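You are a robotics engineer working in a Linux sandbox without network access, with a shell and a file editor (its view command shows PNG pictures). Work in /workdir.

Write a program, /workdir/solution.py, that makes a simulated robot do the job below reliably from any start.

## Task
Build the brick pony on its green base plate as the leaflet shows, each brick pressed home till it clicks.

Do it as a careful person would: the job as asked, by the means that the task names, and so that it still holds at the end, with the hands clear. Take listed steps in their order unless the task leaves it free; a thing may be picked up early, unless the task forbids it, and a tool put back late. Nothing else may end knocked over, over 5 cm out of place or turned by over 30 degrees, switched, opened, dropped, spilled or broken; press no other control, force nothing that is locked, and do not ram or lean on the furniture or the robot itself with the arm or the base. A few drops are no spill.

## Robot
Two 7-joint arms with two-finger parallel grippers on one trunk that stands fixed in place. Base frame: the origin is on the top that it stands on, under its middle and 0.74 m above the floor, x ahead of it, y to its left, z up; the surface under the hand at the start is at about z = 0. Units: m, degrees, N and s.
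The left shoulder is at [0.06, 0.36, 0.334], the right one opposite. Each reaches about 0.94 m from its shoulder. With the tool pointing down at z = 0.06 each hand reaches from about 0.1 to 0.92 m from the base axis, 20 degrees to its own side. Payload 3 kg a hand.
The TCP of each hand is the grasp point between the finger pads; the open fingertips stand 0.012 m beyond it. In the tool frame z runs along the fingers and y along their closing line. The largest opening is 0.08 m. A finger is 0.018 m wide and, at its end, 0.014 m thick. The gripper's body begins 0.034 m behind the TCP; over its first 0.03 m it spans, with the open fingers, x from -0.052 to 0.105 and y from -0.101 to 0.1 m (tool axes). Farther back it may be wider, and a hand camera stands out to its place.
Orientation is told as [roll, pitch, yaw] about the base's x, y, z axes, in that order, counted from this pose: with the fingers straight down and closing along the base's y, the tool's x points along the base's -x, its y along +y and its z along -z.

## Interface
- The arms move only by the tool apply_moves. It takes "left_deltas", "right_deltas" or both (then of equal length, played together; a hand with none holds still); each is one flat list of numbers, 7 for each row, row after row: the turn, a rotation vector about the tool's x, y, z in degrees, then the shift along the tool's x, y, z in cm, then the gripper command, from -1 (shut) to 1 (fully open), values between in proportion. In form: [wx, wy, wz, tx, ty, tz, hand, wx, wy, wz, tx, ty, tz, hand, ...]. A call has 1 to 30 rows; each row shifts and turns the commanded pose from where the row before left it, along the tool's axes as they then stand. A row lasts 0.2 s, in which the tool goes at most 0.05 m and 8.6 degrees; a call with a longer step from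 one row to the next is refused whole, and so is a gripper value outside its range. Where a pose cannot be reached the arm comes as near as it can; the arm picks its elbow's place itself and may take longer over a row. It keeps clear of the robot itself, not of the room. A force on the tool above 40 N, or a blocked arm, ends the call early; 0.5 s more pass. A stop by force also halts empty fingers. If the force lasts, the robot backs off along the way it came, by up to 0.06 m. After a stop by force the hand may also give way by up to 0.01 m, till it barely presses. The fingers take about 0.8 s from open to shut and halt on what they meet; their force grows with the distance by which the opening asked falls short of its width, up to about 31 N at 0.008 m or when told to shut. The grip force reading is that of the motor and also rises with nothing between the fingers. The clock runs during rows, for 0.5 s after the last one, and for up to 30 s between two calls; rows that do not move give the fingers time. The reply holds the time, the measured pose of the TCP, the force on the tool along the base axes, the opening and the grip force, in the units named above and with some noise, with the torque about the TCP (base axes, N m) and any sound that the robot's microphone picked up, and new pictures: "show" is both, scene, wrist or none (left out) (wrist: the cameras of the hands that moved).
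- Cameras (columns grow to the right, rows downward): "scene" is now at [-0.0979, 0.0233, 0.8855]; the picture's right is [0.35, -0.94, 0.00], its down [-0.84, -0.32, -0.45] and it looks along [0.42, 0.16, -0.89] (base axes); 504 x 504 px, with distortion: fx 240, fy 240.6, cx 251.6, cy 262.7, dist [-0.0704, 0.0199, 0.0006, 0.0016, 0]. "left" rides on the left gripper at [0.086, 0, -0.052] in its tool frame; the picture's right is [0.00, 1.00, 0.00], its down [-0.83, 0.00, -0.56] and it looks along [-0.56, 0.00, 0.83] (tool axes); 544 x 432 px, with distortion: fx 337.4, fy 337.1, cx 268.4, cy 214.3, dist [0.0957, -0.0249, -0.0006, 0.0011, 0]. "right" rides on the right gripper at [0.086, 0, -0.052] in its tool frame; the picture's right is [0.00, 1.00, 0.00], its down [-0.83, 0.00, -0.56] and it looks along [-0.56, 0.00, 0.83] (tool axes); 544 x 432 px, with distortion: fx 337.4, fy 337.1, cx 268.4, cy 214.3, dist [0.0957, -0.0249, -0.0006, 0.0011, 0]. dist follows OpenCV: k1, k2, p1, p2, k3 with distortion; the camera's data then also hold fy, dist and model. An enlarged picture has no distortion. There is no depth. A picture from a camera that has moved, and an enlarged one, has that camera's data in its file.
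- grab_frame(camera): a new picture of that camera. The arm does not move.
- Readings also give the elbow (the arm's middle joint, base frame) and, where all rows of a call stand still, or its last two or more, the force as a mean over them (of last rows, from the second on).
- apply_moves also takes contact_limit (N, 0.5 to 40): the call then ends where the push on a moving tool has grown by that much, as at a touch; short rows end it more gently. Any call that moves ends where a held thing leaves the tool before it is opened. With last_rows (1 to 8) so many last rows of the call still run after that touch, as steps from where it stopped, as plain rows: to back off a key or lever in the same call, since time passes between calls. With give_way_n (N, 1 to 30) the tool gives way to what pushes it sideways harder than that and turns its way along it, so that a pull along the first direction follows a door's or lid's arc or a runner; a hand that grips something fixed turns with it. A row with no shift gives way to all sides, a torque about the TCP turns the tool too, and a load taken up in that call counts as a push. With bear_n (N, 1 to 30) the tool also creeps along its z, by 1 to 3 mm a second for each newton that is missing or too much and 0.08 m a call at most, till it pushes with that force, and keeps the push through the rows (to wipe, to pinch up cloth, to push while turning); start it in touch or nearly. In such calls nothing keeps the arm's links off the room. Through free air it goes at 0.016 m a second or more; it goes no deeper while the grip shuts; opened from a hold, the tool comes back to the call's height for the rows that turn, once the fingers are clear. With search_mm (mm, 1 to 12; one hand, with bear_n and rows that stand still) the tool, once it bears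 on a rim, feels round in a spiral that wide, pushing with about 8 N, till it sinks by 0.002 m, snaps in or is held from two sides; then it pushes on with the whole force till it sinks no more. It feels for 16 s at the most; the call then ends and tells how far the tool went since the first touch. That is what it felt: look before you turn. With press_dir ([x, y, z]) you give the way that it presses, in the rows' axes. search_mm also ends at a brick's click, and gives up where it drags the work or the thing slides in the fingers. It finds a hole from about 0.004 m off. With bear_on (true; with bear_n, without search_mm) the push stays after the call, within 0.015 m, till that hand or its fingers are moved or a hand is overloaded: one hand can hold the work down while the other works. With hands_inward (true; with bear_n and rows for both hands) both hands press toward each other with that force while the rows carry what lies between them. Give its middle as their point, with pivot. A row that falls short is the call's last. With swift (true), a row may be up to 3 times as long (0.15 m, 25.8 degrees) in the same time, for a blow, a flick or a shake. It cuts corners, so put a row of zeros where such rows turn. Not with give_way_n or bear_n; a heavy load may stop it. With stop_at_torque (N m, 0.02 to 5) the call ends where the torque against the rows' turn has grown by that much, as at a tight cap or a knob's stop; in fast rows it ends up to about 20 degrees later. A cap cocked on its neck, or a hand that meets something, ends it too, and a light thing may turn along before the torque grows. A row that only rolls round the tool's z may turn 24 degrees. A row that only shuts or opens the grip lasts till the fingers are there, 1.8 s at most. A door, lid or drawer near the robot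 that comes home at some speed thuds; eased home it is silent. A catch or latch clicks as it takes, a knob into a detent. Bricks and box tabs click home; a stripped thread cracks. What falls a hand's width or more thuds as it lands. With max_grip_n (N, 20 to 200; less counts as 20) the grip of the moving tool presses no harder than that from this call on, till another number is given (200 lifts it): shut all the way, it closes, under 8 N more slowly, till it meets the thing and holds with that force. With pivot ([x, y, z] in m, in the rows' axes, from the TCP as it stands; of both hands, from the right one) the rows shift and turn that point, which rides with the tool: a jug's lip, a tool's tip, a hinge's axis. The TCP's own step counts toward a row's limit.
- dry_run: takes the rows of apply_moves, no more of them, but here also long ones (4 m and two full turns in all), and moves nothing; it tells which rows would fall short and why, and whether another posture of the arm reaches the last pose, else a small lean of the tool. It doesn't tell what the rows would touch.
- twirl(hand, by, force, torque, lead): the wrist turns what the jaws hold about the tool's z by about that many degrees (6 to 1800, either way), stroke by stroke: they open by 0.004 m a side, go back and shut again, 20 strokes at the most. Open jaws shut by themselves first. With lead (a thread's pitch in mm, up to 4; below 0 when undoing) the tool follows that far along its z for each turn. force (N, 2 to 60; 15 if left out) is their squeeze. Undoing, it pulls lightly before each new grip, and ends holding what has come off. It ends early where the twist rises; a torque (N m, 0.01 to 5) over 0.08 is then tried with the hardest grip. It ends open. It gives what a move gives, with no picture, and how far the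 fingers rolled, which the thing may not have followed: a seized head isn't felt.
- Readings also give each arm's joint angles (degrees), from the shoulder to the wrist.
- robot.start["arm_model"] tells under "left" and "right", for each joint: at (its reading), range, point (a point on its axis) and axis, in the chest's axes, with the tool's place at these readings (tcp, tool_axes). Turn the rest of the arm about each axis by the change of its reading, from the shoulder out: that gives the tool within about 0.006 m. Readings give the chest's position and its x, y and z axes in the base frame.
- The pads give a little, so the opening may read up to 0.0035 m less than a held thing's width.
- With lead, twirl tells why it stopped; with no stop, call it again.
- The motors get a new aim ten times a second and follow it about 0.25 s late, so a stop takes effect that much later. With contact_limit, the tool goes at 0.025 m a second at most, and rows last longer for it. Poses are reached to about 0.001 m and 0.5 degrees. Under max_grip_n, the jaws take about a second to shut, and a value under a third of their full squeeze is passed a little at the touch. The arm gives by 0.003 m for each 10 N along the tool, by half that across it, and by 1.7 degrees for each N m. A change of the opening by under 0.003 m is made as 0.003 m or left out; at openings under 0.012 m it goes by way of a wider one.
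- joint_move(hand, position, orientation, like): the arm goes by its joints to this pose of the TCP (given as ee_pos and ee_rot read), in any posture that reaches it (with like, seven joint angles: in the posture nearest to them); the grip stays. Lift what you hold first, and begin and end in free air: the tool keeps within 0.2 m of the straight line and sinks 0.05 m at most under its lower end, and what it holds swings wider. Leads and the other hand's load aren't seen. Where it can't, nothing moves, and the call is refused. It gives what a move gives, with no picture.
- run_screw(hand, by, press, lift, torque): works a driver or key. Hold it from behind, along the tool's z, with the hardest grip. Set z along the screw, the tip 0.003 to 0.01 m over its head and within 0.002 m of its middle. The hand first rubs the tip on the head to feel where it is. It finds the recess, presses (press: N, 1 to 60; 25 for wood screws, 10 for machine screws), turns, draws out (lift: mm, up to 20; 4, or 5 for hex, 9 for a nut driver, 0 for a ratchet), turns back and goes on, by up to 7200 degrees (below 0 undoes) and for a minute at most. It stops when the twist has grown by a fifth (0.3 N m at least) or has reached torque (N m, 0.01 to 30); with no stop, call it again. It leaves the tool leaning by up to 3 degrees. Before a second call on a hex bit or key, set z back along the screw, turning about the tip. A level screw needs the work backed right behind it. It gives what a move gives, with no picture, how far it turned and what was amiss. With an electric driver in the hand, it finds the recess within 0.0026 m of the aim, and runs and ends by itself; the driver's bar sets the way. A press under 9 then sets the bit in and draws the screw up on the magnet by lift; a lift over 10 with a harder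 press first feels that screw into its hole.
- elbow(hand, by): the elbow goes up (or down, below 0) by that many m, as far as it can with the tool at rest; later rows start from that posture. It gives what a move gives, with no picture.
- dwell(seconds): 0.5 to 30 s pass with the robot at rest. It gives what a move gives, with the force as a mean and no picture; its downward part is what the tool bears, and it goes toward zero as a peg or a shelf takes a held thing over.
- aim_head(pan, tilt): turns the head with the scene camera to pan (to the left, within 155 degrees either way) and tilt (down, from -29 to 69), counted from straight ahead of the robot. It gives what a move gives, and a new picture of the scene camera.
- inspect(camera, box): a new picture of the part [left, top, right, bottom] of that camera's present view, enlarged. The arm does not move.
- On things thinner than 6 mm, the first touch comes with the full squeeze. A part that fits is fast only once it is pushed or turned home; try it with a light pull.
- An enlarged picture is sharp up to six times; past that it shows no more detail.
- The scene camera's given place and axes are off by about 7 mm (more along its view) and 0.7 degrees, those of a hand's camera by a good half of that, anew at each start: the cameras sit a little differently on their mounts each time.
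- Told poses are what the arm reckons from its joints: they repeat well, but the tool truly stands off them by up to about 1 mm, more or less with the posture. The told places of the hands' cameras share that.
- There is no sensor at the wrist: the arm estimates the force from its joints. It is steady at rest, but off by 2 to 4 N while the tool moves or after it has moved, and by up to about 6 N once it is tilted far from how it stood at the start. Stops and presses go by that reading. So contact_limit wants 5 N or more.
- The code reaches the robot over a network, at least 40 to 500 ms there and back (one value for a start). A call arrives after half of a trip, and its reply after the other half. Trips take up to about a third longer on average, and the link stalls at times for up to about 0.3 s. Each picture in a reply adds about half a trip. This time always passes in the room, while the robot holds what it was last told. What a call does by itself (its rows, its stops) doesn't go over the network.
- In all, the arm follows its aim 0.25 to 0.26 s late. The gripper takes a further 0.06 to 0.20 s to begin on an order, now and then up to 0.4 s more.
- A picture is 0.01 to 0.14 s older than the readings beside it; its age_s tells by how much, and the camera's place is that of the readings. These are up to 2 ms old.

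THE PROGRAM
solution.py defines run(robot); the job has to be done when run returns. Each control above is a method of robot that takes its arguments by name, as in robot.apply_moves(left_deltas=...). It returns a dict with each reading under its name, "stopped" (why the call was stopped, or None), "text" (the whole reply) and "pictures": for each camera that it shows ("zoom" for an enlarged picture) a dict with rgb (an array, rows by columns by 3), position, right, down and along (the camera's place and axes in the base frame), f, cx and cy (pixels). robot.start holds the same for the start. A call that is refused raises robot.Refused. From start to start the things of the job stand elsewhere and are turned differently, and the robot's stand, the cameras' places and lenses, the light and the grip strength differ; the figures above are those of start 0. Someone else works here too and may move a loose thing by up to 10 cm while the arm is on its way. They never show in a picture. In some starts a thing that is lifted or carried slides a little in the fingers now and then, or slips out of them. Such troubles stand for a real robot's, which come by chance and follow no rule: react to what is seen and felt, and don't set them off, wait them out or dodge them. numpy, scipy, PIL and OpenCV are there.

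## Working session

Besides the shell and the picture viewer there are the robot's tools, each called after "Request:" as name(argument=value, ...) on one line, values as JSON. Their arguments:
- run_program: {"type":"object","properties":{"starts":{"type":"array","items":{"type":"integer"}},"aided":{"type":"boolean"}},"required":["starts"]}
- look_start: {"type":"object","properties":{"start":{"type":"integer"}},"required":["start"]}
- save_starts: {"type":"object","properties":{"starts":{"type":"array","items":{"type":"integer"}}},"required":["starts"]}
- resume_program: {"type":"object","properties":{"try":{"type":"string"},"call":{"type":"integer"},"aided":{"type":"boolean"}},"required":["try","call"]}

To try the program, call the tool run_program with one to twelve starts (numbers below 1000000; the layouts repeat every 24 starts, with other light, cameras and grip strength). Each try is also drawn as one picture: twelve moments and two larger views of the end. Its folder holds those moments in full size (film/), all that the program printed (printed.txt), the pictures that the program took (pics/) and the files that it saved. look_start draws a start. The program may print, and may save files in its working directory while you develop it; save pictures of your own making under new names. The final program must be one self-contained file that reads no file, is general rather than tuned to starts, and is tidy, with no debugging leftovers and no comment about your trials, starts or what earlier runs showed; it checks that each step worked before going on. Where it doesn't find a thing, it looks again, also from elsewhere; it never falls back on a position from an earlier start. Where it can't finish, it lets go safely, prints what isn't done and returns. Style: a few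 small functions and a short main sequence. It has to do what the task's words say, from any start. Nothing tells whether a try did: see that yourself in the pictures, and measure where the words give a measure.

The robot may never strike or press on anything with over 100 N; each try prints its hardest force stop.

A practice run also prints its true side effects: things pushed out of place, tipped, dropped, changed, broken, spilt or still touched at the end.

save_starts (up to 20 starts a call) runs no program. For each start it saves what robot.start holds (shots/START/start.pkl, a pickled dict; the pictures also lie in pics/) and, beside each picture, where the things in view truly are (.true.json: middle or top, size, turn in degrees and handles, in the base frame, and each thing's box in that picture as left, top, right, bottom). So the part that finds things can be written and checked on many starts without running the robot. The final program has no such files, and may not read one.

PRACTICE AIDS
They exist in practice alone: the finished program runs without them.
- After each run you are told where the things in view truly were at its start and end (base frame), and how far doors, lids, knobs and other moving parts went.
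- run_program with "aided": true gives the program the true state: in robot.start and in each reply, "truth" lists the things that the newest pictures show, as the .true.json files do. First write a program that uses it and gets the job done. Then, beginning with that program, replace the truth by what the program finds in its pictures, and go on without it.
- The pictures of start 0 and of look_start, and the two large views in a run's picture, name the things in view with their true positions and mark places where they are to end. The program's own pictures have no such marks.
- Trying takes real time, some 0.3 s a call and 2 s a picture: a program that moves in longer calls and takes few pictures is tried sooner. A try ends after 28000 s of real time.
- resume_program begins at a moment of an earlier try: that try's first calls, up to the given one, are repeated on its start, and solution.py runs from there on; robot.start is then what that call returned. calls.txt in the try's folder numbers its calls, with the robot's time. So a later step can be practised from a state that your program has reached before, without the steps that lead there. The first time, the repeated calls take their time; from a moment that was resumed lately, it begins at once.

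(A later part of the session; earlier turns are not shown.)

```bash
cd /workdir && cat p_vision.py p_find.py p_leaf.py
```

```text
import contextlib
import copy
import itertools
import re
from collections import Counter, defaultdict, namedtuple
from dataclasses import dataclass, replace

import cv2
import numpy as np
from scipy.spatial.transform import Rotation

PITCH, BRICK, FLAT = 0.016, 0.0192, 0.0064
STUD_H, STUD_R, HOLE_R, PLAY, LIP, RIM = 0.0041, 0.00466, 0.00285, 0.0002, 0.0068, 0.0032

Shape = namedtuple("Shape", "form nx ny height")
Model = namedtuple("Model", "points tangents solids")


def pose(position=(0, 0, 0), yaw=0.0, pitch=0.0, roll=0.0):
    T = np.eye(4)
    T[:3, :3] = Rotation.from_euler("xyz", [roll, pitch, yaw], degrees=True).as_matrix()
    T[:3, 3] = position
    return T


def nudge(step):
    """The pose of a shift (m) and a rotation vector (rad)."""
    T = pose(step[:3])
    T[:3, :3] = Rotation.from_rotvec(step[3:]).as_matrix()
    return T


def twist(T):
    return np.r_[T[:3, 3], Rotation.from_matrix(T[:3, :3]).as_rotvec()]


def apply(T, points):
    return np.asarray(points) @ T[:3, :3].T + T[:3, 3]


def yaw_of(T):
    return np.degrees(np.arctan2(T[1, 0], T[0, 0]))


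inv, norm = np.linalg.inv, np.linalg.norm


def circle(centre, radius, count):
    a = (np.arange(count) + 0.5) * 2 * np.pi / count
    out = np.c_[np.cos(a), np.sin(a), 0 * a]
    return np.asarray(centre) + radius * out, np.cross([0, 0, 1], out)


def segment(a, b, spacing=0.002):
    a, b = np.asarray(a, float), np.asarray(b, float)
    count = max(1, int(norm(b - a) / spacing))
    along = (np.arange(count)[:, None] + 1) / (count + 1)
    return a + along * (b - a), np.tile((b - a) / norm(b - a), (count, 1))


def prism(centre, hx, hy, height, round_=False):
    """An upright convex solid as 18 planes (normal, offset); inside is where all are negative."""
    a = np.arange(16) * np.pi / 8
    normals = np.r_[np.c_[np.cos(a), np.sin(a), 0 * a], [[0, 0, 1], [0, 0, -1]]]
    reach = np.full(16, hx) if round_ else hx * abs(np.cos(a)) + hy * abs(np.sin(a))
    return np.c_[normals, -np.r_[reach, height, 0] - normals @ centre]


def studs(shape):
    columns = {"tile": 0, "slope": 1}.get(shape.form, shape.nx)
    return [np.array([(i - (shape.nx - 1) / 2) * PITCH, (j - (shape.ny - 1) / 2) * PITCH, shape.height])
            for i in range(columns) for j in range(shape.ny)]


def model_of(edges, solids=np.zeros((0, 18, 4))):
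    return Model(*(np.concatenate(part) for part in zip(*edges)), np.array(solids))


def polygon(corners, spacing=0.002):
    return [segment(a, b, spacing) for a, b in zip(corners, corners[1:] + corners[:1])]


def shape_model(shape):
    hx, hy, h = shape.nx * PITCH / 2 - PLAY, shape.ny * PITCH / 2 - PLAY, shape.height
    solids = [prism(np.zeros(3), hx, hy, h, shape.form == "round")]
    if shape.form == "round":
        edges = [circle((0, 0, z), hx - 0.00025, 24 * shape.nx) for z in (0, h)]
    else:
        side = [(-hx, 0), (hx, 0), (hx, h), (-hx, h)]
        if shape.form == "slope":
            side[2:3] = [(hx, LIP), (0, h)]
            solids[0][2] = np.array([h - LIP, 0, hx, -hx * h]) / np.hypot(h - LIP, hx)
        edges = [segment((x, -hy, z), (x, hy, z)) for x, z in side]
        edges += [edge for y in (-hy, hy) for edge in polygon([(x, y, z) for x, z in side])]
    for foot in studs(shape):
        edges += [circle(foot + [0, 0, STUD_H], radius, 12) for radius in (STUD_R, HOLE_R)]
        solids.append(prism(foot, STUD_R, STUD_R, STUD_H, True))
    return model_of(edges, solids)


def underside(shape):
    """The edges of the walls and tubes in a piece's open bottom."""
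    hx, hy = shape.nx * PITCH / 2 - RIM, shape.ny * PITCH / 2 - RIM
    walls = polygon([(-hx, -hy, 0), (hx, -hy, 0), (hx, hy, 0), (-hx, hy, 0)])
    tubes = [circle(((i - shape.nx / 2) * PITCH, 0, 0), radius, 16) for i in range(1, shape.nx) for radius in (0.0048, 0.0065)]
    return model_of(tubes + ([circle((0, 0, 0), hx, 16 * shape.nx)] if shape.form == "round" else walls))


def moved(model, T):
    return Model(apply(T, model.points), model.tangents @ T[:3, :3].T, model.solids @ inv(T))


def joined(models):
    return Model(*(np.concatenate(part) for part in zip(*models)))


def in_sight(points, eye, solids):
    """Which of the points no solid hides from the eye."""
    seen = np.ones(len(points), bool)
    points = np.c_[points, np.ones(len(points))]
    for planes in solids:
        start, end = points @ planes.T + 0.0002, planes @ np.r_[eye, 1] + 0.0002
        cut = start / (start - end + 1e-12)
        enter, leave = np.where(start > end, cut, 0).max(1), np.where(start < end, cut, 1).min(1)
        seen &= enter >= leave
    return seen


def camera_of(picture):
    camera = pose(picture["position"])
    camera[:3, :3] = Rotation.from_matrix(np.c_[picture["right"], picture["down"], picture["along"]]).as_matrix()
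    return camera


class View:
    """A picture with its camera, and the strength and direction of its edges."""

    def __init__(self, picture, camera, blockers=()):
        self.camera, self.rgb, self.blockers = camera, picture["rgb"], list(blockers)
        self.K = np.array([[picture["f"], 0, picture["cx"]], [0, picture.get("fy", picture["f"]), picture["cy"]], [0, 0, 1]])
        self.dist = np.array(picture.get("dist", np.zeros(5)), float)
        self.smooth = cv2.GaussianBlur(self.rgb.astype(np.float32), (0, 0), 0.7) + 12
        gx, gy = (cv2.Scharr(np.log(self.smooth), cv2.CV_32F, *axis) / 32 for axis in ((1, 0), (0, 1)))
        xx, yy, xy = (gx * gx).sum(2), (gy * gy).sum(2), (gx * gy).sum(2)
        self.grain = 2.5 * np.sqrt(np.percentile(xx + yy, 40))
        self.field = np.dstack([xx - yy, 2 * xy]) / (xx + yy + self.grain ** 2)[..., None]

    def project(self, points):
        x, y, z = np.moveaxis(apply(inv(self.camera), points), -1, 0)
        x, y = (np.clip(c / np.maximum(z, 1e-3), -1.3, 1.3) for c in (x, y))
        k1, k2, p1, p2, k3 = self.dist
        r = x * x + y * y
        gain = 1 + r * (k1 + r * (k2 + r * k3))
        bent = np.stack([x * gain + 2 * p1 * x * y + p2 * (r + 2 * x * x), y * gain + 2 * p2 * x * y + p1 * (r + 2 * y * y)], -1)
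        return bent * np.diag(self.K)[:2] + self.K[:2, 2]

    def back(self, pixels, z):
        """Where the rays through these pixels meet the level z."""
        flat = cv2.undistortPoints(np.array(pixels, float).reshape(-1, 1, 2), self.K, self.dist)[:, 0]
        rays = np.c_[flat, np.ones(len(flat))] @ self.camera[:3, :3].T
        return self.camera[:3, 3] + rays * (z - self.camera[2, 3]) / rays[:, 2:]

    def inside(self, pixels, margin=3):
        return ((pixels > margin) & (pixels < np.array(self.rgb.shape[1::-1]) - 1 - margin)).all(-1)

    def edges(self, model, T):
        """The pixels of a model's edge points and the edges' normals there."""
        at = self.project(apply(T, model.points))
        along = self.project(apply(T, model.points + 1e-4 * model.tangents)) - at
        return at, along[:, ::-1] * [1, -1] / (norm(along, axis=1, keepdims=True) + 1e-12)

    def scale(self, point):
        """Pixels for each metre at that point."""
        return self.K[0, 0] / norm(point - self.camera[:3, 3])


def evidence(field, at, normals):
    """From -1 to 1: how well the picture shows an edge with that normal at each pixel."""
    nx, ny = normals.T
    return (sample(field, at) * np.c_[nx * nx - ny * ny, 2 * nx * ny]).sum(-1) if len(nx) else np.zeros(at.shape[:-1])


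def sample(image, pixels):
    pixels = np.asarray(pixels, np.float32)
    flat = pixels.reshape(-1, pixels.shape[-2], 2)
    values = cv2.remap(image, flat, None, cv2.INTER_LINEAR, borderMode=cv2.BORDER_REPLICATE)
    return values.reshape(pixels.shape[:-1] + image.shape[2:])


def visible(view, model, T, blockers=()):
    """The part of a model's edges that the view can show. Blockers are solids in the base frame."""
    keep = view.inside(view.project(apply(T, model.points)))
    solids = list(model.solids) + [planes @ T for planes in [*blockers, *view.blockers]]
    keep[keep] = in_sight(model.points[keep], apply(inv(T), view.camera[:3, 3]), solids)
    return Model(model.points[keep], model.tangents[keep], model.solids)


def nearest_edges(view, at, normals, reach):
    """The distance to the likeliest edge along each normal, and a weight for it."""
    steps = np.arange(-np.ceil(reach) - 1, np.ceil(reach) + 1.1, 0.5)
    profile = sample(view.smooth, at[:, None] + steps[:, None] * normals[:, None])
    profile /= profile.mean(1, keepdims=True)
    slope = norm(profile[:, 2:] - profile[:, :-2], axis=2)
    before, peak, after = slope[:, :-2], slope[:, 1:-1], slope[:, 2:]
    strength = peak / (peak + 2 * view.grain) * (peak >= before) * (peak > after) * (peak > 0.7 * view.grain)
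    best = np.arange(len(at)), (strength * np.exp(-(steps[2:-2] / reach) ** 2)).argmax(1)
    vertex = 0.25 * (after - before) / np.maximum(2 * peak - before - after, 1e-9)
    return steps[2:-2][best[1]] + np.clip(vertex[best], -0.5, 0.5), strength[best]


# How far a guess of a pose may be off: along its x, y and z, and about them.
ON_TABLE = np.array([1, 1, 1e-7, 1e-7, 1e-7, 10])
NEARLY_FLAT = np.array([1, 1, 0.002, 0.01, 0.01, 10])


def fit(view, model, T, slack=ON_TABLE, reach=(4, 3, 2, 2, 1.5, 1.5)):
    """Refine the pose T of a model's visible edges. Slack is how far each of its six numbers may be off."""
    change = np.zeros(6)
    for pixels in reach if len(model.points) > 5 else ():
        at, normals = view.edges(model, T @ nudge(change))
        miss, weight = nearest_edges(view, at, normals, pixels)
        J = np.stack([((view.project(apply(T @ nudge(change + 1e-5 * e), model.points)) - at) * normals).sum(1) / 1e-5
                      for e in np.eye(6)], 1)
        step = np.zeros(6)
        for softness in (1, 0.5, 0.35):
            w = weight / (1 + ((miss - J @ step) / (softness * pixels)) ** 2) ** 2
            step = np.linalg.solve(J.T * w @ J + np.diag(1 / slack ** 2), J.T * w @ miss - change / slack ** 2)
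        change += step
    return T @ nudge(change)


def support(view, model, T):
    """The evidence for each of a model's visible edge points."""
    return evidence(view.field, *view.edges(model, T))


def search(view, model, T, radius, turns=(0,), blockers=(), step=0.001):
    """The best pose among level shifts and turns of T."""
    line = np.arange(-round(radius / step), round(radius / step) + 1) * step
    grid = np.array([shift for shift in itertools.product(line, line) if norm(shift) <= radius + 1e-9])
    field = cv2.GaussianBlur(view.field, (0, 0), max(0.5, 0.5 * step * view.scale(T[:3, 3])))
    best = (-np.inf, T)
    for turn in turns:
        turned = T @ pose(yaw=turn)
        seen = visible(view, model, turned, blockers)
        at, normals = view.edges(seen, turned)
        points = apply(turned, seen.points)
        drift = np.stack([view.project(points + shift) - at for shift in 1e-3 * np.eye(3)[:2]]) / 1e-3
        scores = (evidence(field, at + np.tensordot(grid, drift, 1), normals) - 0.15).sum(1)
        if scores.max() > best[0]:
            best = (scores.max(), pose(np.r_[grid[scores.argmax()], 0]) @ turned)
    return best[1]


def settle(view, model, T, slack=ON_TABLE, blockers=()):
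    """Fit a pose that is right within about a millimetre; gives it with the evidence for its edges."""
    wide = max(2.0, 0.0012 * view.scale(T[:3, 3]))
    seen = visible(view, model, T, blockers)
    T = fit(view, seen, T, slack, np.geomspace(wide, max(1.3, 0.4 * wide), 6))
    return T, support(view, seen, T)


def track(view, model, guesses, radius, turns=(0,), slack=ON_TABLE, blockers=()):
    """Look for a model round each guess, till one fits well; gives the best pose and the share of its edges that show."""
    best = None, 0
    for T in guesses:
        T = search(view, model, T, radius, turns, blockers, max(0.0007, radius / 16))
        T, votes = settle(view, model, settle(view, model, T, slack, blockers)[0], slack, blockers)
        if len(votes) > 15 and votes.mean() > best[1]:
            best = T, votes.mean()
        if best[1] > 0.75:
            break
    return best


# ---------------------------------------------------------------- finding the pieces

SHAPES = {"2x2": Shape("box", 2, 2, BRICK), "2x3": Shape("box", 3, 2, BRICK), "2x6": Shape("box", 6, 2, BRICK),
          "1x2": Shape("box", 1, 2, BRICK), "slope": Shape("slope", 2, 2, BRICK), "plate": Shape("box", 2, 2, FLAT),
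          "tile": Shape("tile", 2, 2, FLAT), "round": Shape("round", 2, 2, BRICK), "peg": Shape("round", 1, 1, BRICK),
          "base": Shape("box", 10, 6, FLAT)}
MODELS = {name: shape_model(shape) for name, shape in SHAPES.items()}
KINDS = {"white": ("2x2", "2x3", "2x6", "1x2", "slope", "peg"), "pink": ("slope", "plate"), "blue": ("2x2",),
         "brown": ("2x2",), "red": ("round",), "orange": ("round",), "yellow": ("tile",)}
# Logarithms of red over green, blue over green and brightness, each against the wood around.
TINTS = [("wood", 0, 0, 0), ("wood", -0.02, 0.03, -0.55), ("wood", 0.1, -0.12, 0.2), ("white", -0.15, 0.2, 0.2),
         ("white", -0.15, 0.2, -0.25), ("pink", 0.27, 0.4, 0), ("blue", -0.54, 0.8, -0.7), ("brown", 0.12, 0.06, -0.85),
         ("red", 0.82, 0.19, -0.8), ("orange", 0.49, -0.45, -0.5), ("yellow", 0.14, -0.9, -0.35),
         ("yellow", 0.08, -0.48, -0.1),
         ("green", -0.8, -0.1, -0.7), ("green", -0.45, 0.0, -0.3)]


@dataclass(eq=False)
class Found:
    colour: str
    shape: str
    pose: np.ndarray
    score: float
    rest: int = 0


def symmetry(shape):
    """The least turn, in degrees, that leaves a shape as it was."""
    return 360 if shape.form == "slope" else 90 if shape.nx == shape.ny else 180


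def rests(name):
    """The ways in which a piece can lie, the upright one first. Each has its turn and lift, its edges and the yaws to try."""
    shape, points = SHAPES[name], MODELS[name].points
    turns = [pose(pitch=pitch) for pitch in (0, 180, -90)] + [pose(roll=90)] * (symmetry(shape) > 90)
    turns += {"slope": [pose(roll=-90), pose(pitch=139.2)], "round": [turns[2] @ pose(yaw=spin) for spin in (30, 60)]}.get(name, [])
    for i, T in enumerate(turns):
        low, high = apply(T, points).min(0), apply(T, points).max(0)
        T = pose(-np.r_[(low + high)[:2] / 2, low[2]]) @ T if i else T
        period = 360 if i > 1 else 1 if name == "peg" else symmetry(shape)
        yield Rest(T, moved(joined([MODELS[name]] + [underside(shape)] * (i > 0)), T), np.arange(0, period, 18 / max(shape.nx, shape.ny)))


Rest = namedtuple("Rest", "pose model yaws")
RESTS = {name: list(rests(name)) for name in SHAPES}


def tint(log):
    red, green, blue = np.moveaxis(log, -1, 0)
    return np.stack([red - green, blue - green, log.mean(-1)], -1)


def colour_map(view):
    """The name of the colour at each pixel."""
    small = cv2.resize(view.rgb, None, fx=0.25, fy=0.25, interpolation=cv2.INTER_AREA)
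    red, blue, light = np.moveaxis(tint(np.log(small + 12.0)), -1, 0)
    wood = (red - blue > 0.03) & (abs(red - 0.08) < 0.22) & (blue > -0.6)
    if wood.any():
        wood &= light > np.median(light[wood]) - 0.5
        small[~wood] = np.median(small[wood], 0)
    around = cv2.resize(cv2.medianBlur(small, 35), view.rgb.shape[1::-1])
    seen = tint(np.log(cv2.blur(view.smooth, (3, 3)) / (around + np.float32(12))))
    far = [(((seen - np.float32(known[1:])) * np.float32([1, 1, 0.3])) ** 2).sum(-1) for known in TINTS]
    return np.array([known[0] for known in TINTS])[np.argmin(far, 0)]


def outline(view, name, T):
    mask = np.zeros(view.rgb.shape[:2], np.uint8)
    hull = cv2.convexHull(view.project(apply(T, MODELS[name].points)).round().astype(np.int32))
    return cv2.fillConvexPoly(mask, hull, 1) > 0


def identify(view, colour, blob, upset):
    """The piece of that colour that best explains a blob of pixels, or None. Kinds that were upset may lie any way up."""
    pixels, best = np.argwhere(blob)[:, ::-1], None
    for name in KINDS[colour]:
        for i, (rest, model, yaws) in enumerate(RESTS[name][:None if (colour, name) in upset else 1]):
            T = pose(view.back(pixels[::7], 0.5 * model.points[:, 2].max()).mean(0) * [1, 1, 0])
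            if not 0.25 < len(pixels) / max(1, outline(view, name, T @ rest).sum()) < 2.8:
                continue
            T, votes = settle(view, model, settle(view, model, search(view, model, T, 0.009, yaws, step=0.0015))[0])
            shown = outline(view, name, T @ rest)
            whole = view.inside(view.project(apply(T, model.points))).mean()
            if whole < 0.85 or len(votes) < 25 or votes.mean() < 0.5 or blob[shown].mean() < 0.4:
                continue
            score = (votes - 0.4).sum() * (blob & shown).sum() / (blob | shown).sum()
            if best is None or score > best.score:
                best = Found(colour, name, T @ rest, score, i)
    return best


def blind_parts(view):
    """The pixels at the rim of a picture and those that the fingers cover."""
    height, width = view.rgb.shape[:2]
    pixels = np.stack(np.meshgrid(np.arange(2, width, 4), np.arange(2, height, 4)), -1)
    hidden = ~in_sight(view.back(pixels, 0), view.camera[:3, 3], view.blockers).reshape(pixels.shape[:2])
    blind = cv2.resize(hidden.astype(np.uint8), (width, height), interpolation=cv2.INTER_NEAREST)
    blind[[0, -1]] = blind[:, [0, -1]] = 1
    return cv2.dilate(blind, np.ones((5, 5))) > 0


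def blobs(colours, colour, gap=3):
    """The patches of a colour that have bare wood round them."""
    mask = cv2.morphologyEx((colours == colour).astype(np.uint8), cv2.MORPH_OPEN if gap > 3 else cv2.MORPH_CLOSE, np.ones((3, 3)))
    mask = cv2.morphologyEx(mask, cv2.MORPH_CLOSE, np.ones((gap, gap)))
    count, labels, stats, _ = cv2.connectedComponentsWithStats(cv2.morphologyEx(mask, cv2.MORPH_OPEN, np.ones((4, 4))))
    for blob in (labels == i for i in range(1, count) if stats[i, cv2.CC_STAT_AREA] > 50):
        around = (cv2.dilate(blob.astype(np.uint8), np.ones((25, 25))) > 0) & ~blob
        if np.mean(colours[around] == "wood") > 0.15:
            yield blob


def detect(view, upset):
    """The pieces that lie on the table in this view."""
    colours, blind = colour_map(view), blind_parts(view)
    found = [identify(view, colour, blob, upset) for colour in KINDS for blob in blobs(colours, colour) if not blind[blob].any()]
    return [piece for piece in found if piece]


def plate_guesses(view):
    """For each green patch of about the plate's size, the plate's pose both ways round."""
    for blob in blobs(colour_map(view), "green", 45):
        spread = 1000 * view.back(np.argwhere(blob)[::5, ::-1], FLAT)[:, :2]
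        (x, y), (length, breadth), turn = cv2.minAreaRect(spread.astype(np.float32))
        if 135 < max(length, breadth) < 190 and 75 < min(length, breadth) < 125:
            yield [pose((x / 1000, y / 1000, 0), turn + 90 * (breadth > length) + flip) for flip in (0, 180)]


def leaflet_model():
    """The folded card: its foot lies along y, and its page leans back towards x."""
    half, back, high, deep = 0.2125, 0.157, 0.26, 0.195
    corners = [(0, -half, 0), (0, half, 0), (back, half, high), (back, -half, high)]
    solid = prism(np.array([deep / 2, 0, 0]), deep / 2, half, high)
    solid[8] = np.array([-high, 0, back, 0]) / np.hypot(high, back)
    return model_of(polygon(corners, 0.008), [solid])


def pads_model(gap):
    """The edges of the finger pads that the hand's camera sees."""
    tip, top, near, far = -0.00934, 0.0059, -0.009, 0.0085
    lines = np.array([((near, 0.001, tip), (near, 0.0142, tip)), ((near, 0.0093, tip), (near, 0.0093, top)),
                      ((near, 0.0142, tip), (near, 0.0142, top)), ((near, 0, top), (near, 0.0081, top)),
                      ((near, 0.0081, top), (far, 0.0081, top)), ((far, 0.0081, top), (far, 0, top))]) + [0, gap / 2, 0]
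    return model_of([segment(a, b, 0.001) for a, b in (*lines, *lines * [1, -1, 1])])


LEAFLET = leaflet_model()


def find_leaflet(view, known=None):
    """The leaflet's pose: the known one, unless it shows plainly somewhere else."""
    def shown(T):
        return support(view, visible(view, LEAFLET, T), T).sum() / len(LEAFLET.points)

    if known is not None and shown(known) > 0.5:
        return known
    seeds = [pose((x, y, 0)) for x in (0.39, 0.47, 0.55, 0.63) for y in np.arange(-0.48, 0.5, 0.08)]
    rough = [search(view, LEAFLET, T, 0.058, range(-24, 25, 3), step=0.007) for T in seeds]
    T = max((search(view, LEAFLET, T, 0.008, (-1.5, -0.75, 0, 0.75, 1.5), step=0.002) for T in rough), key=shown)
    return T if known is None or shown(T) > 0.62 else known
```

```bash
cd /workdir && cat p_arm.py p_plan.py p_bench.py p_debug.py
```

```text
# ---------------------------------------------------------------- the arms
# A hand's frame is the one its readings tell: z runs up the fingers, y across them, and the camera rides at -x.

TO_TOOL = np.array([-1, 1, -1])
STILL = [0.0] * 6


class Trouble(Exception):
    """Something did not go as planned; the step is planned anew."""


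def row(change):
    return [*np.degrees(change[3:]) * TO_TOOL, *change[:3] * 100 * TO_TOOL]


class Chain:
    """The kinematics of one arm, for many postures at once."""

    def __init__(self, start, side):
        model = start["arm_model"][side]
        axes, chest = np.array(start["chest axes"]), np.array(start["chest position"])
        self.zero, self.limits = np.radians(model["at"]), np.radians(model["range"]).T
        self.points, self.axes = model["point"] @ axes + chest, model["axis"] @ axes
        self.hand = pose(model["tcp"] @ axes + chest)
        self.hand[:3, :3] = Rotation.from_matrix((model["tool_axes"] @ axes).T * TO_TOOL).as_matrix()

    def forward(self, joints):
        """The hand's poses, and a point on each joint's axis with that axis."""
        R, shift, points, axes = np.eye(3)[None], np.zeros((len(joints), 3)), [], []
        for point, axis, turn in zip(self.points, self.axes, (joints - self.zero).T[..., None, None]):
            points.append(R @ point + shift)
            cross = np.cross(np.eye(3), axis / norm(axis))
            R = R @ (np.eye(3) + np.sin(turn) * cross + (1 - np.cos(turn)) * (cross @ cross))
            axes.append(R @ axis)
            shift = points[-1] - R @ point
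        hands = np.tile(np.eye(4), (len(joints), 1, 1))
        hands[:, :3, :3], hands[:, :3, 3] = R, shift
        return hands @ self.hand, np.stack(points, 1), np.stack(axes, 1)

    def solve(self, goals, joints, rounds=20):
        """Postures near these that bring the hand to the goals, and by how much each misses."""
        for _ in range(rounds):
            hands, points, axes = self.forward(joints)
            turn = np.cross(hands[:, :3, :3], goals[..., :3, :3], axis=-2).sum(-1) / 2
            miss = np.c_[goals[..., :3, 3] - hands[:, :3, 3], 0.3 * turn]
            J = np.concatenate([np.cross(axes, hands[:, None, :3, 3] - points), 0.3 * axes], 2)
            step = (J @ np.linalg.solve(J.transpose(0, 2, 1) @ J + 1e-4 * np.eye(6), miss[..., None]))[..., 0]
            joints = np.clip(joints + step / np.maximum(1, abs(step).max(1, keepdims=True) / 0.4),
                             self.limits[0] + 0.08, self.limits[1] - 0.08)
        return joints, abs(hands - goals).max((1, 2))


class Arm:
    def __init__(self, robot, side, sounds):
        self.robot, self.side, self.sounds, self.chain = robot, side, sounds, Chain(robot.start, side)
        self.sign = 1 if side == "left" else -1
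        self.read(robot.start)
        self.opening, self.load, self.parked, self.way_back = self.gap, None, False, []
        self.camera = inv(self.pose) @ camera_of(robot.start["pictures"][side])

    def read(self, reply):
        told = {key[len(self.side) + 1:]: value for key, value in reply.items() if key.startswith(self.side)}
        self.pose, self.joints = pose(told["ee_pos"], *told["ee_rot"][::-1]), np.radians(told["joint angles"])
        self.gap, self.force = told["finger_gap"], np.array(told.get("mean force", told["force"]))
        self.t = reply["t"]  #DBG
        return self.listen(reply)

    def listen(self, reply):
        self.sounds.update(re.findall("click|pop", "".join(re.findall("heard:.*", reply["text"]))))
        if reply.get("stopped") or "heard" in reply["text"]: log("told", extra(reply))
        return reply

    def bearing(self, points):
        """The direction from the shoulder, in degrees."""
        x, y, _ = (points - self.chain.points[0]).T
        return np.degrees(np.arctan2(y, x))

    def natural(self, hands, swing=0):
        """Rough postures for these poses of the hand, with the elbow up or swung to a side."""
        bearing = self.bearing(hands[:, :3, 3] + 0.2 * hands[:, :3, 2])
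        yaw = np.degrees(np.arctan2(-hands[:, 0, 1], hands[:, 1, 1]))
        joints = np.tile([swing, 25.0, -swing, 130, 0, 30, 0], (len(hands), 1))
        joints[:, 0] -= self.sign * bearing
        joints[:, 6] = (self.sign * (yaw - bearing) + 225) % 360 - 225
        return np.radians(joints)

    def rows(self, way, stride=0.04):
        """The rows that lead from the present pose through these poses. Near the table the hand sinks slowly."""
        rows = []
        for start, goal in zip([self.pose] + list(way), way):
            change = twist(inv(start) @ goal)
            sink = (start[2, 3] - goal[2, 3]) * (goal[2, 3] < 0.24)
            count = int(np.ceil(max(1, norm(change[:3]) / stride, np.degrees(norm(change[3:])) / 8, sink / 0.009)))
            rows += [row(twist(inv(nudge(change * i / count)) @ nudge(change * (i + 1) / count))) for i in range(count)]
        return rows

    def deltas(self, rows):
        return {self.side + "_deltas": [float(value) for each in rows for value in [*each, min(self.opening / 0.04 - 1, 1)]]}

    def send(self, rows, **options):
        for first in range(0, len(rows), 30):
            reply = self.read(self.robot.apply_moves(**self.deltas(rows[first:first + 30]), **options))
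            if self.load and (self.gap < 0.008 or "left the tool" in str(reply["stopped"])):
                self.load = None
                raise Trouble("the piece has slipped out of the fingers")
            if reply["stopped"]:
                break
        return reply

    def can_follow(self, way):
        rows = [row(twist(inv(a) @ b)) for a, b in zip([self.pose] + list(way), way)]
        text = self.listen(self.robot.dry_run(**self.deltas(rows)))["text"]
        if "fall short" in text: log("dry", text[:250])
        return "fall short" not in text

    def move(self, *way, stride=0.04):
        """Go through these poses and come to rest at the last."""
        for poses in (way, way[-1:], way[-1:]):
            stopped = self.send(self.rows(poses, stride) + [STILL])["stopped"]
            miss = twist(inv(self.pose) @ way[-1])
            if stopped:
                break
            if norm(miss[:3]) < 0.003 and norm(miss[3:]) < 0.02:
                return
            log("short", mm(inv(self.pose) @ way[-1]), self.force, np.degrees(self.joints).round())
        raise Trouble(f"the {self.side} hand did not get to its place: {stopped}")

    def shift(self, offset, turn=0.0):
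        """Shift the hand's aim along the base axes and turn it about the upright, leaving its tilt alone."""
        return self.send([row(np.r_[offset @ self.pose[:3, :3], np.radians(turn) * self.pose[2, :3]]), STILL])

    def grip(self, opening):
        self.opening = opening
        self.send([STILL])

    def look(self):
        picture, = self.listen(self.robot.grab_frame(camera=self.side))["pictures"].values()
        parts = [prism(np.array([0, sign * (self.gap / 2 + y), z]), 0.0105, half, height) @ inv(self.pose)
                 for sign in (-1, 1) for y, z, half, height in ((0.0075, -0.013, 0.0075, 0.022), (0.018, 0.005, 0.012, 0.035))]
        keep(picture, self)  #DBG
        return View(picture, self.pose @ self.camera, parts)


# ---------------------------------------------------------------- the leaflet's steps

@dataclass(eq=False)
class Step:
    colour: str
    shape: str
    slot: np.ndarray
    studs: int
    hold: float


def step(colour, shape, column, row, level, studs=4, hold=0.0, turn=0):
    """Column and row are those of the piece's middle; hold shifts the grip along it, over the studs that take it."""
    return Step(colour, shape, pose(((column - 4.5) * PITCH, (row - 2.5) * PITCH, FLAT + level * BRICK), turn), studs, hold)


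STEPS = [step("red", "round", 0.5, 4.5, 0), step("orange", "round", 8.5, 0.5, 0),
         step("brown", "2x2", 2.5, 2.5, 0), step("brown", "2x2", 6.5, 2.5, 0),
         step("white", "2x2", 2.5, 2.5, 1), step("white", "2x2", 6.5, 2.5, 1),
         step("white", "2x6", 4.5, 2.5, 2, studs=8),
         step("white", "2x3", 2, 2.5, 3, hold=0.007), step("blue", "2x2", 4.5, 2.5, 3), step("white", "2x2", 6.5, 2.5, 3),
         step("pink", "slope", 0.5, 2.5, 4, studs=2, hold=-0.006, turn=180), step("yellow", "tile", 4.5, 2.5, 4),
         step("white", "2x2", 6.5, 2.5, 4),
         step("white", "2x3", 7, 2.5, 5, hold=-0.007),
         step("white", "1x2", 7, 2.5, 6, studs=2), step("pink", "slope", 5.5, 2.5, 6, studs=2, hold=-0.006, turn=180),
         step("white", "slope", 8.5, 2.5, 6, studs=2, hold=-0.006),
         step("pink", "plate", 6.5, 2.5, 7),
         step("white", "peg", 7, 2, 7 + 1 / 3, studs=1), step("white", "peg", 7, 3, 7 + 1 / 3, studs=1)]


# ---------------------------------------------------------------- reach and clearance

def post(x, y, radius, height):
    return prism(np.array([x, y, 0]), radius, radius, height, True)


# Balls (x, y, z, radius) that cover the hand: its body, the camera, the box across from it and the flange.
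HAND = np.array([(0, y, z, 0.021) for y in np.linspace(-0.083, 0.083, 7) for z in (0.054, 0.088)]
                + [(x, y, 0.038, 0.004) for x in (-0.014, 0.014) for y in np.linspace(-0.095, 0.095, 11)]
                + [(-0.096, 0, 0.066, 0.019), (-0.06, 0, 0.083, 0.012), (0.036, 0, 0.062, 0.021)]
                + [(0.05, y, z, 0.002) for y in (-0.016, 0, 0.016) for z in (0.046, 0.078)]
                + [(0, 0, z, 0.047) for z in (0.14, 0.18, 0.22)] + [(0, y, 0.135, 0.028) for y in (-0.065, 0.075)])
FIXTURES = [post(0, 0, 0.05, 0.05), post(0, 0, 0.042, 0.13), post(0, 0, 0.022, 1.0)] + [
    solid for y in (-0.36, 0.36) for solid in (post(0.06, y, 0.06, 0.39), post(0.06, y, 0.072, 0.05),
                                               prism(np.array([-0.02, y, 0]), 0.075, 0.075, 0.1),
                                               prism(np.array([-0.015, y, 0]), 0.08, 0.095, 0.02))]
WALL = prism(np.array([1.0, 0, 0]), 0.28, 2, 2)
TABLE = prism(np.array([0, 0, -1.0]), 2, 2, 1)
# The room that the robot's controller keeps free round its own columns.
COLUMNS = [post(0.06, y, 0.1, 0.39) for y in (-0.36, 0.36)] + [post(0, 0, 0.024, 1.0)]


def fingers(opening):
    outline = [(0, -0.011), (0.007, -0.011), (0.013, -0.011), (0, 0), (0.014, 0), (0.016, 0.012), (0.025, 0.025)]
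    return np.array([(x, sign * (opening / 2 + y), z, 0.001) for x in (-0.008, 0, 0.008) for sign in (-1, 1) for y, z in outline])


def placed(hands, balls):
    centres = balls[:, :3] @ hands[:, :3, :3].transpose(0, 2, 1) + hands[:, None, :3, 3]
    return np.dstack([centres, np.tile(balls[:, 3], (len(hands), 1))])


def room(balls, solids):
    """For each set of balls, the least gap to any of the solids."""
    gaps = np.ones(balls.shape[:2])
    for planes in solids:
        gaps = np.minimum(gaps, (balls[..., :3] @ planes[:, :3].T + planes[:, 3]).max(2) - balls[..., 3])
    return gaps.min(1)


def apart(balls, others):
    gaps = norm(balls[:, :, None, :3] - others[:, None, :, :3], axis=3) - balls[:, :, None, 3] - others[:, None, :, 3]
    return gaps.min((1, 2))


def arm_balls(chain, joints):
    """Balls that cover the arm, from the shoulder (the first three) to the hand."""
    hands, points, axes = chain.forward(joints)
    shoulder, elbow, wrist = points[:, 1], points[:, 3], points[:, 5]
    centres = [shoulder + t * axes[:, 1] for t in (-0.065, 0, 0.065)] + [elbow + t * axes[:, 3] for t in (-0.055, 0.055)]
    centres += [shoulder + t * (points[:, 2] - shoulder) for t in (0.35, 0.7)]
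    centres += [wrist + t * axes[:, 4] * np.sign(((elbow - wrist) * axes[:, 4]).sum(1))[:, None] for t in (0.3, 0.22, 0.14, 0.07)]
    centres += [wrist, wrist + 0.065 * axes[:, 5], wrist - 0.065 * axes[:, 5]]
    links = np.dstack([np.stack(centres, 1), np.full((len(joints), len(centres)), 0.055)])
    return np.concatenate([links, placed(hands, HAND)], 1)


def solid(shape, T):
    """A piece with its studs as one solid."""
    form, nx, ny, height = SHAPES[shape]
    return prism(np.zeros(3), nx * PITCH / 2, ny * PITCH / 2, height + STUD_H * (form != "tile"), form == "round") @ inv(T)


def corners(shape, T):
    """Points on a piece's outline and its middle, as balls."""
    points = apply(T, np.r_[MODELS[shape].points[::4], [[0, 0, SHAPES[shape].height / 2]]])
    return np.c_[points, np.zeros(len(points))]


# ---------------------------------------------------------------- the bench and the ways across it

Route = namedtuple("Route", "lack clear height detour postures")


def backed(hands, distance=0.05):
    return hands @ pose((0, 0, distance))


def raised(hands, height):
    return pose((0, 0, height)) @ hands


class Bench:
    """What is known of the work: the leaflet, the plate, the steps done and the loose pieces."""

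    def __init__(self, robot):
        self.robot, self.sounds = robot, Counter()
        self.arms = [Arm(robot, side, self.sounds) for side in ("left", "right")]
        self.leaflet, self.scene_error = None, np.eye(4)
        self.plate, self.plate_known = None, False
        self.done, self.loose, self.upset, self.failed, self.at_rest = [], [], set(), [], {}
        self.dice = np.random.default_rng(0)
        for arm in self.arms:
            parked = self.parking(arm)[None]
            self.at_rest[arm.sign] = arm_balls(arm.chain, arm.chain.solve(parked, arm.natural(parked))[0])

    @property
    def upright(self):
        """The wall and the leaflet, or all the room that it may take up."""
        return [WALL, prism(np.array([0.65, 0, 0]), 0.2, 0.9, 0.25) if self.leaflet is None else LEAFLET.solids[0] @ inv(self.leaflet)]

    def unclicked(self):
        """How many joints of the steps done have not been heard to click, or have popped since."""
        return len(self.done) + self.sounds["pop"] - self.sounds["click"]

    def pony(self):
        return joined([MODELS["base"]] + [moved(MODELS[step.shape], step.slot) for step in self.done])

    def things(self, but=None, steps=None):
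        """The solids of the loose pieces, the plate and the steps done, or those given."""
        parts = [(piece.shape, piece.pose) for piece in self.loose if piece is not but]
        if self.plate is not None:
            parts += [("base", self.plate)] + [(step.shape, self.plate @ step.slot) for step in steps or self.done]
        return [solid(*part) for part in parts]

    def parking(self, arm):
        return pose((0.15, arm.sign * 0.7, 0.38), arm.sign * 75)

    def clearances(self, arm, joints, things, opening, load=np.zeros((0, 4))):
        """For each posture, with the other arm parked: the room to spare from the things around, and from the robot itself."""
        balls = arm_balls(arm.chain, joints)
        outer = np.concatenate([balls[:, 7:], placed(arm.chain.forward(joints)[0], np.r_[fingers(opening), load])], 1)
        around = [room(outer, FIXTURES) - 0.004, room(outer, self.upright) - 0.012, room(outer[:, 4:], things) - 0.002,
                  np.sign(room(balls, [TABLE]) - 0.001)]
        itself = [room(balls[:, 7:], COLUMNS), apart(balls[:, 11:], balls[:, :3]) - 0.025, apart(balls, self.at_rest[-arm.sign]) - 0.05]
        return np.array([np.min(around, 0), np.min(itself, 0) / 3])

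    def reach(self, arm, hands, things=(), opening=0.04, back=(0.05, 0.02, 0)):
        """For each pose of the hand: the least slack on the way in to it, and the posture where that way begins."""
        best, postures = np.full(len(hands), -1.0), arm.natural(hands)
        for swing in (0, 35, -35):
            todo = np.flatnonzero(best < 0)
            if not len(todo):
                break
            seed = arm.natural(hands[todo], swing)
            joints, slack, way = seed, np.ones(len(todo)), []
            for distance in back:
                joints, miss = arm.chain.solve(backed(hands[todo], distance), joints, 8 if way else 20)
                easy = (miss < 0.001) & (abs(joints - seed)[:, [2, 4, 6]] < 1.1).all(1) & (joints[:, 3] > 0.75)
                slack[~easy] = -1
                alive = slack >= 0
                if alive.any():
                    slack[alive] = np.minimum(slack[alive], self.clearances(arm, joints[alive], things, opening).min(0))
                way.append(joints)
            best[todo], postures[todo] = slack * (0.5 if swing else 1), way[0]
        return best, postures

    def route(self, arm, joints, height, detour):
        """Postures that rise to that height, swing over and come down to the given one. The detour shifts the swing's ends and middle."""
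        level = np.linspace(arm.joints, joints, int(np.clip(abs(joints - arm.joints).max() / 0.12, 5, 20)))
        hands = arm.chain.forward(level)[0]
        hands[:, 2, 3] = np.maximum(hands[:, 2, 3], height)
        hands[:, 0, 3] -= np.maximum(0, backed(hands, 0.25)[:, 0, 3] - 0.58)
        hands[:, :3, 3] += np.transpose([np.interp(np.linspace(0, 2, len(hands)), (0, 1, 2), shifts) for shifts in detour.T])
        level = arm.chain.solve(hands, level)[0]
        return np.r_[np.linspace(arm.joints, level[0], 5)[:-1], level, np.linspace(level[-1], joints, 5)[1:]]

    def rate(self, arm, joints, height, detour, caution):
        """A route, rated by how much it lacks of the room that it should keep; near its ends it needs no more than they have."""
        route = self.route(arm, joints, height, detour)
        fine = np.insert(route, range(1, len(route)), (route[1:] + route[:-1]) / 2, 0)
        load = corners(arm.load.shape, arm.load.pose) if arm.load else np.zeros((0, 4))
        spare = self.clearances(arm, fine, self.things() + [TABLE], arm.gap, load)
        at = arm.chain.forward(fine)[0][:, :3, 3]
        wanted = np.minimum(*(spare[:, [end]] + [[0.2], [0.03]] * norm(at - at[end], axis=1) for end in (0, -1)))
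        lack = np.minimum(wanted, [[0.025], [caution]]) - spare
        risk = (np.minimum(wanted, 0) - spare)[0].max()
        return Route((np.maximum(lack * [[1], [3]] - 0.002, 0) ** 2).sum() + max(risk - 0.002, 0), risk < 0.002, height, detour, route)

    def travel(self, arm, goal, joints=None):
        """Take the hand to a pose, over whatever is in the way."""
        for other in self.arms:
            if other is not arm and not other.parked:
                self.park(other)
        self.fly(arm, goal, joints)

    def park(self, arm):
        self.fly(arm, self.parking(arm))
        arm.parked = True

    def find_route(self, arm, joints, caution):
        """The lowest route that is clear, or else a detour, found by trial and error."""
        routes = []
        for height in np.arange(0.07 if self.plate_known else 0.23, 0.36, 0.04):
            routes.append(self.rate(arm, joints, height, np.zeros((3, 3)), caution))
            if routes[-1].lack < 1e-5:
                break
        route = min(routes, key=lambda route: route.lack)
        for _ in range(100):
            if route.clear and route.lack < 1e-4:
                break
            change = self.dice.normal(0, 0.06, (3, 3)) * (self.dice.random((3, 1)) < 0.6) * self.dice.random()
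            route = min(route, self.rate(arm, joints, route.height, route.detour + change, caution), key=lambda route: route.lack)
        if _: log("fly", arm.side, mm(arm.chain.forward(joints[None])[0][0]), "trials", _, "lack %.4f" % route.lack ** 0.5, route.clear, "h %.2f" % route.height, route.detour.ravel())
        return route

    def fly(self, arm, goal, joints=None):
        """Go to a pose. Where no way leads there, try again from halfway back along the way that the arm came."""
        if joints is None:
            joints = arm.chain.solve(goal[None], arm.natural(goal[None]))[0][0]
        for caution in (0.008, 0.013, 0.018):
            route = self.find_route(arm, joints, caution)
            way = list(arm.chain.forward(route.postures[1:-1])[0]) + [goal]
            if route.clear and arm.can_follow(way):
                arm.parked, arm.way_back = False, []
                arm.move(*way)
                if abs(arm.joints - joints).max() > 0.35: log("posture", arm.side, np.degrees(arm.joints), np.degrees(joints))
                arm.way_back = way[:len(way) // 2 - 1:-1]
                return
            if arm.way_back and not arm.parked and norm((arm.way_back[0] - arm.pose)[:3, 3]) < 0.03:
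                log("fly", "back")
                arm.move(*arm.way_back)
        raise Trouble(f"the {arm.side} arm finds no clear way")


import pickle, time
np.set_printoptions(suppress=True, linewidth=170, precision=2)
KEPT, BENCH = [], []
def mm(T): return np.r_[T[:3, 3] * 1000, Rotation.from_matrix(T[:3, :3]).as_euler('xyz', degrees=True)]
def log(*a): print("[%d %.0f]" % (len(KEPT), max(a.t for a in BENCH[0].arms) if BENCH else 0), *a, flush=True)
def keep(picture, arm=None):
    b = BENCH[0] if BENCH else None
    KEPT.append(1)
    d = dict(picture=picture)
    if arm: d.update(side=arm.side, pose=arm.pose, gap=arm.gap, camera=arm.camera, load=arm.load and (arm.load.shape, arm.load.pose))
    if b: d.update(plate=b.plate, done=[STEPS.index(s) for s in b.done], loose=[(p.colour, p.shape, p.pose, p.score) for p in b.loose], leaflet=b.leaflet)
    pickle.dump(d, open("k%03d.pkl" % len(KEPT), "wb"))
def extra(r): return [l for l in r['text'].split('\n') if not l.startswith(('t:', 'left_', 'right_', 'chest', 'head', 'left joints', 'right joints', 'stops so'))]
```

```bash
cd /workdir && cat p_look.py
```

```text
# ---------------------------------------------------------------- looking

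# Where each hand looks from: bearing, distance from its shoulder and lean, for the left arm.
OUTLOOKS = ((80, 0.31, 38), (32, 0.38, 36), (-8, 0.32, 40), (-36, 0.49, 34), (-66, 0.34, 38))


def within_reach(bench, arm, hands):
    """Of these poses, those that the open hand can take, each as (arm, pose, posture)."""
    slack, joints = bench.reach(arm, np.array(hands), bench.things(), 0.08, (0,))
    return [(arm, hand, posture) for hand, posture, spare in zip(hands, joints, slack) if spare > 0.004]


def outlooks(bench, arm, attempt):
    """Poses from which a hand's camera sees its half of the table; each attempt has others."""
    turn, back = ((0, 0), (-18, 0.03), (16, -0.02), (-8, -0.04), (7, 0.06))[attempt]
    foot = arm.chain.points[0] * [1, 1, 0]
    return within_reach(bench, arm, [pose(foot, arm.sign * (bearing + turn)) @ pose((distance - back, 0, 0.27), 0, lean + 100 * back)
                                     for bearing, distance, lean in OUTLOOKS])


def looks(bench, outlooks):
    """The views from these outlooks, one after the other, but for those that the arm does not get to."""
    for arm, hand, joints in outlooks:
        with contextlib.suppress(Trouble):
            bench.travel(arm, hand, joints)
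            yield arm.look()


def close_looks(bench, point, distance, arms=None):
    for arm in sorted(arms or bench.arms, key=lambda arm: arm.parked):
        hands = [pose(point, arm.bearing(point) + turn, lean) @ pose((-0.025, 0, distance))
                 for lean in (15, 30, 45, 0) for turn in (0, 60, -60)]
        yield from looks(bench, within_reach(bench, arm, hands)[:2])


def far_looks(bench, near, arms, first=0):
    """Views of the whole table, over and over from other places, beginning near that point."""
    for attempt in range(first, 5):
        ahead = [outlook for arm in arms for outlook in outlooks(bench, arm, attempt)]
        yield from looks(bench, sorted(ahead, key=lambda outlook: (outlook[0].parked, norm(outlook[1][:2, 3] - near[:2]))))


def overlap(a, b):
    return min(room(corners(one.shape, one.pose)[None], [solid(two.shape, two.pose)])[0] for one, two in ((a, b), (b, a))) < -0.002


def merged(pieces):
    """Of sightings that cover each other, the best."""
    kept = []
    for piece in sorted(pieces, key=lambda piece: -piece.score):
        if not any(overlap(piece, other) for other in kept):
            kept.append(piece)
    return kept


def alike(piece):
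    """The poses that a piece cannot be told from."""
    return [piece.pose @ pose(yaw=turn) for turn in range(0, 360, 30 if piece.shape == "peg" else symmetry(SHAPES[piece.shape]))]


def level(T):
    return pose(T[:3, 3] * [1, 1, 0], yaw_of(T))


def calibrate(arm, views):
    """Find how the hand's camera sits on its mount from where it shows the finger pads, and put the views right."""
    guesses, fits = [pose((0, 0, 0.002 * z)) for z in (0, 1, -1, 2, -2, 3, -3, 4, -4)], []
    for view in views:
        in_hand = copy.copy(view)
        in_hand.camera, in_hand.blockers = arm.camera, []
        fits.append(track(in_hand, pads_model(arm.gap), guesses, 0.012, slack=np.repeat([1, 0.002], 3)))
    log("pads", arm.side, [(mm(T), round(float(shown), 2)) for T, shown in fits if T is not None])
    fits = [twist(T) for T, shown in fits if shown > 0.6]
    if not fits:
        raise Trouble(f"the {arm.side} camera does not show its fingers")
    told, arm.camera = arm.camera, inv(nudge(np.median(fits, 0))) @ arm.camera
    for view in views:
        view.camera = view.camera @ inv(told) @ arm.camera


def missing(bench):
    """The colours and shapes of the pieces still to be built in whose place is not known."""
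    needed = Counter((step.colour, step.shape) for step in STEPS[len(bench.done):])
    return needed - Counter((piece.colour, piece.shape) for piece in bench.loose)


def note_plate(bench, view):
    """Take the plate's pose from a view, if it shows; of its two ways round, the one that the pony has."""
    for ways in plate_guesses(view):
        if bench.plate is not None:
            ways.sort(key=lambda T: abs(yaw_of(inv(bench.plate) @ T)))
        same, flipped = (track(view, bench.pony(), [T], 0.026, range(-8, 9, 2), NEARLY_FLAT) for T in ways)
        T, shown = flipped if flipped[1] > same[1] + 0.04 and bench.done else same
        log("plate seen", T is not None and mm(T), same[1], flipped[1])
        if shown > 0.45:
            bench.plate, bench.plate_known = level(T), True
            return True


def note(bench, view):
    """Take what a view shows into what is known. Gives the pieces that are new."""
    if not bench.plate_known:
        note_plate(bench, view)
    view.blockers += bench.things()[len(bench.loose):]
    known, bench.loose = bench.loose, merged(bench.loose + detect(view, bench.upset))
    return [piece for piece in bench.loose if not any(overlap(piece, other) for other in known)]


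def confirm(bench, piece):
    """Replace a sighting by what shows in its place from near by."""
    for view in itertools.islice(close_looks(bench, piece.pose[:3, 3], 0.1), 2):
        bench.loose = [other for other in bench.loose if not overlap(piece, other)]
        if any(overlap(piece, other) for other in note(bench, view)):
            return


def find_pieces(bench, views):
    """Go through these views till no piece is missing."""
    for view in views if missing(bench) else ():
        log("missing", dict(missing(bench)))
        for piece in note(bench, view):
            log("  found", piece.colour, piece.shape, piece.rest, mm(piece.pose), int(piece.score))
            confirm(bench, piece)
            log("  confirmed", [(p.colour, p.shape, p.rest, int(p.score)) for p in bench.loose if overlap(p, piece)])
        if not missing(bench):
            return


def find_strays(bench, near):
    """Look for pieces that have fallen or been moved, first round that point."""
    bench.upset |= set(missing(bench))
    find_pieces(bench, itertools.chain(itertools.islice(close_looks(bench, near * [1, 1, 0], 0.2), 2), far_looks(bench, near, bench.arms)))


def find_plate(bench, near, arms):
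    """Look for the plate where it was, and else all over the table; take its exact pose from near by."""
    def shows(views):
        return any(note_plate(bench, view) for view in views)

    distance = 0.11 + (bench.done[-1].slot[2, 3] if bench.done else 0)
    if bench.plate is None or not shows(close_looks(bench, bench.plate[:3, 3], distance, arms)):
        if not (bench.plate_known or shows(far_looks(bench, near, arms))):
            raise Trouble("the base plate is nowhere to be seen")
        shows(close_looks(bench, bench.plate[:3, 3], distance, arms))


def scene_picture(bench):
    picture, = bench.robot.inspect(camera="scene", box=[100, 110, 404, 414])["pictures"].values()
    keep(picture)  #DBG
    return picture


def note_leaflet(bench, picture, known=None):
    unprinted = dict(picture, rgb=cv2.morphologyEx(picture["rgb"], cv2.MORPH_CLOSE, np.ones((5, 5))))
    bench.leaflet = find_leaflet(View(unprinted, bench.scene_error @ camera_of(picture)), known)
    if bench.leaflet is not known: log("LEAFLET", mm(bench.leaflet))


def survey(bench):
    """Find the leaflet, the plate and the loose pieces, and how the three cameras truly sit."""
    for arm in bench.arms:
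        bench.park(arm)
    bench.robot.aim_head(pan=0, tilt=58)
    picture, middle = scene_picture(bench), pose((0.3, 0, 0))
    note_leaflet(bench, picture)
    for arm in bench.arms:
        views = list(looks(bench, outlooks(bench, arm, 0)))
        calibrate(arm, views)
        for view in views:
            note(bench, view)
    find_plate(bench, middle[:3, 3], bench.arms)
    find_pieces(bench, far_looks(bench, middle[:3, 3], bench.arms, 1))
    log("loose", len(bench.loose), [(p.colour, p.shape, int(p.score)) for p in bench.loose])
    parts = [("base", bench.plate)] + [(piece.shape, piece.pose) for piece in bench.loose]
    spread = joined([moved(MODELS[shape], inv(middle) @ T) for shape, T in parts])
    bench.scene_error = middle @ inv(search(View(picture, camera_of(picture)), spread, middle, 0.032, np.arange(-1.5, 2, 0.5), step=0.002))
    note_leaflet(bench, picture)
    return True
```

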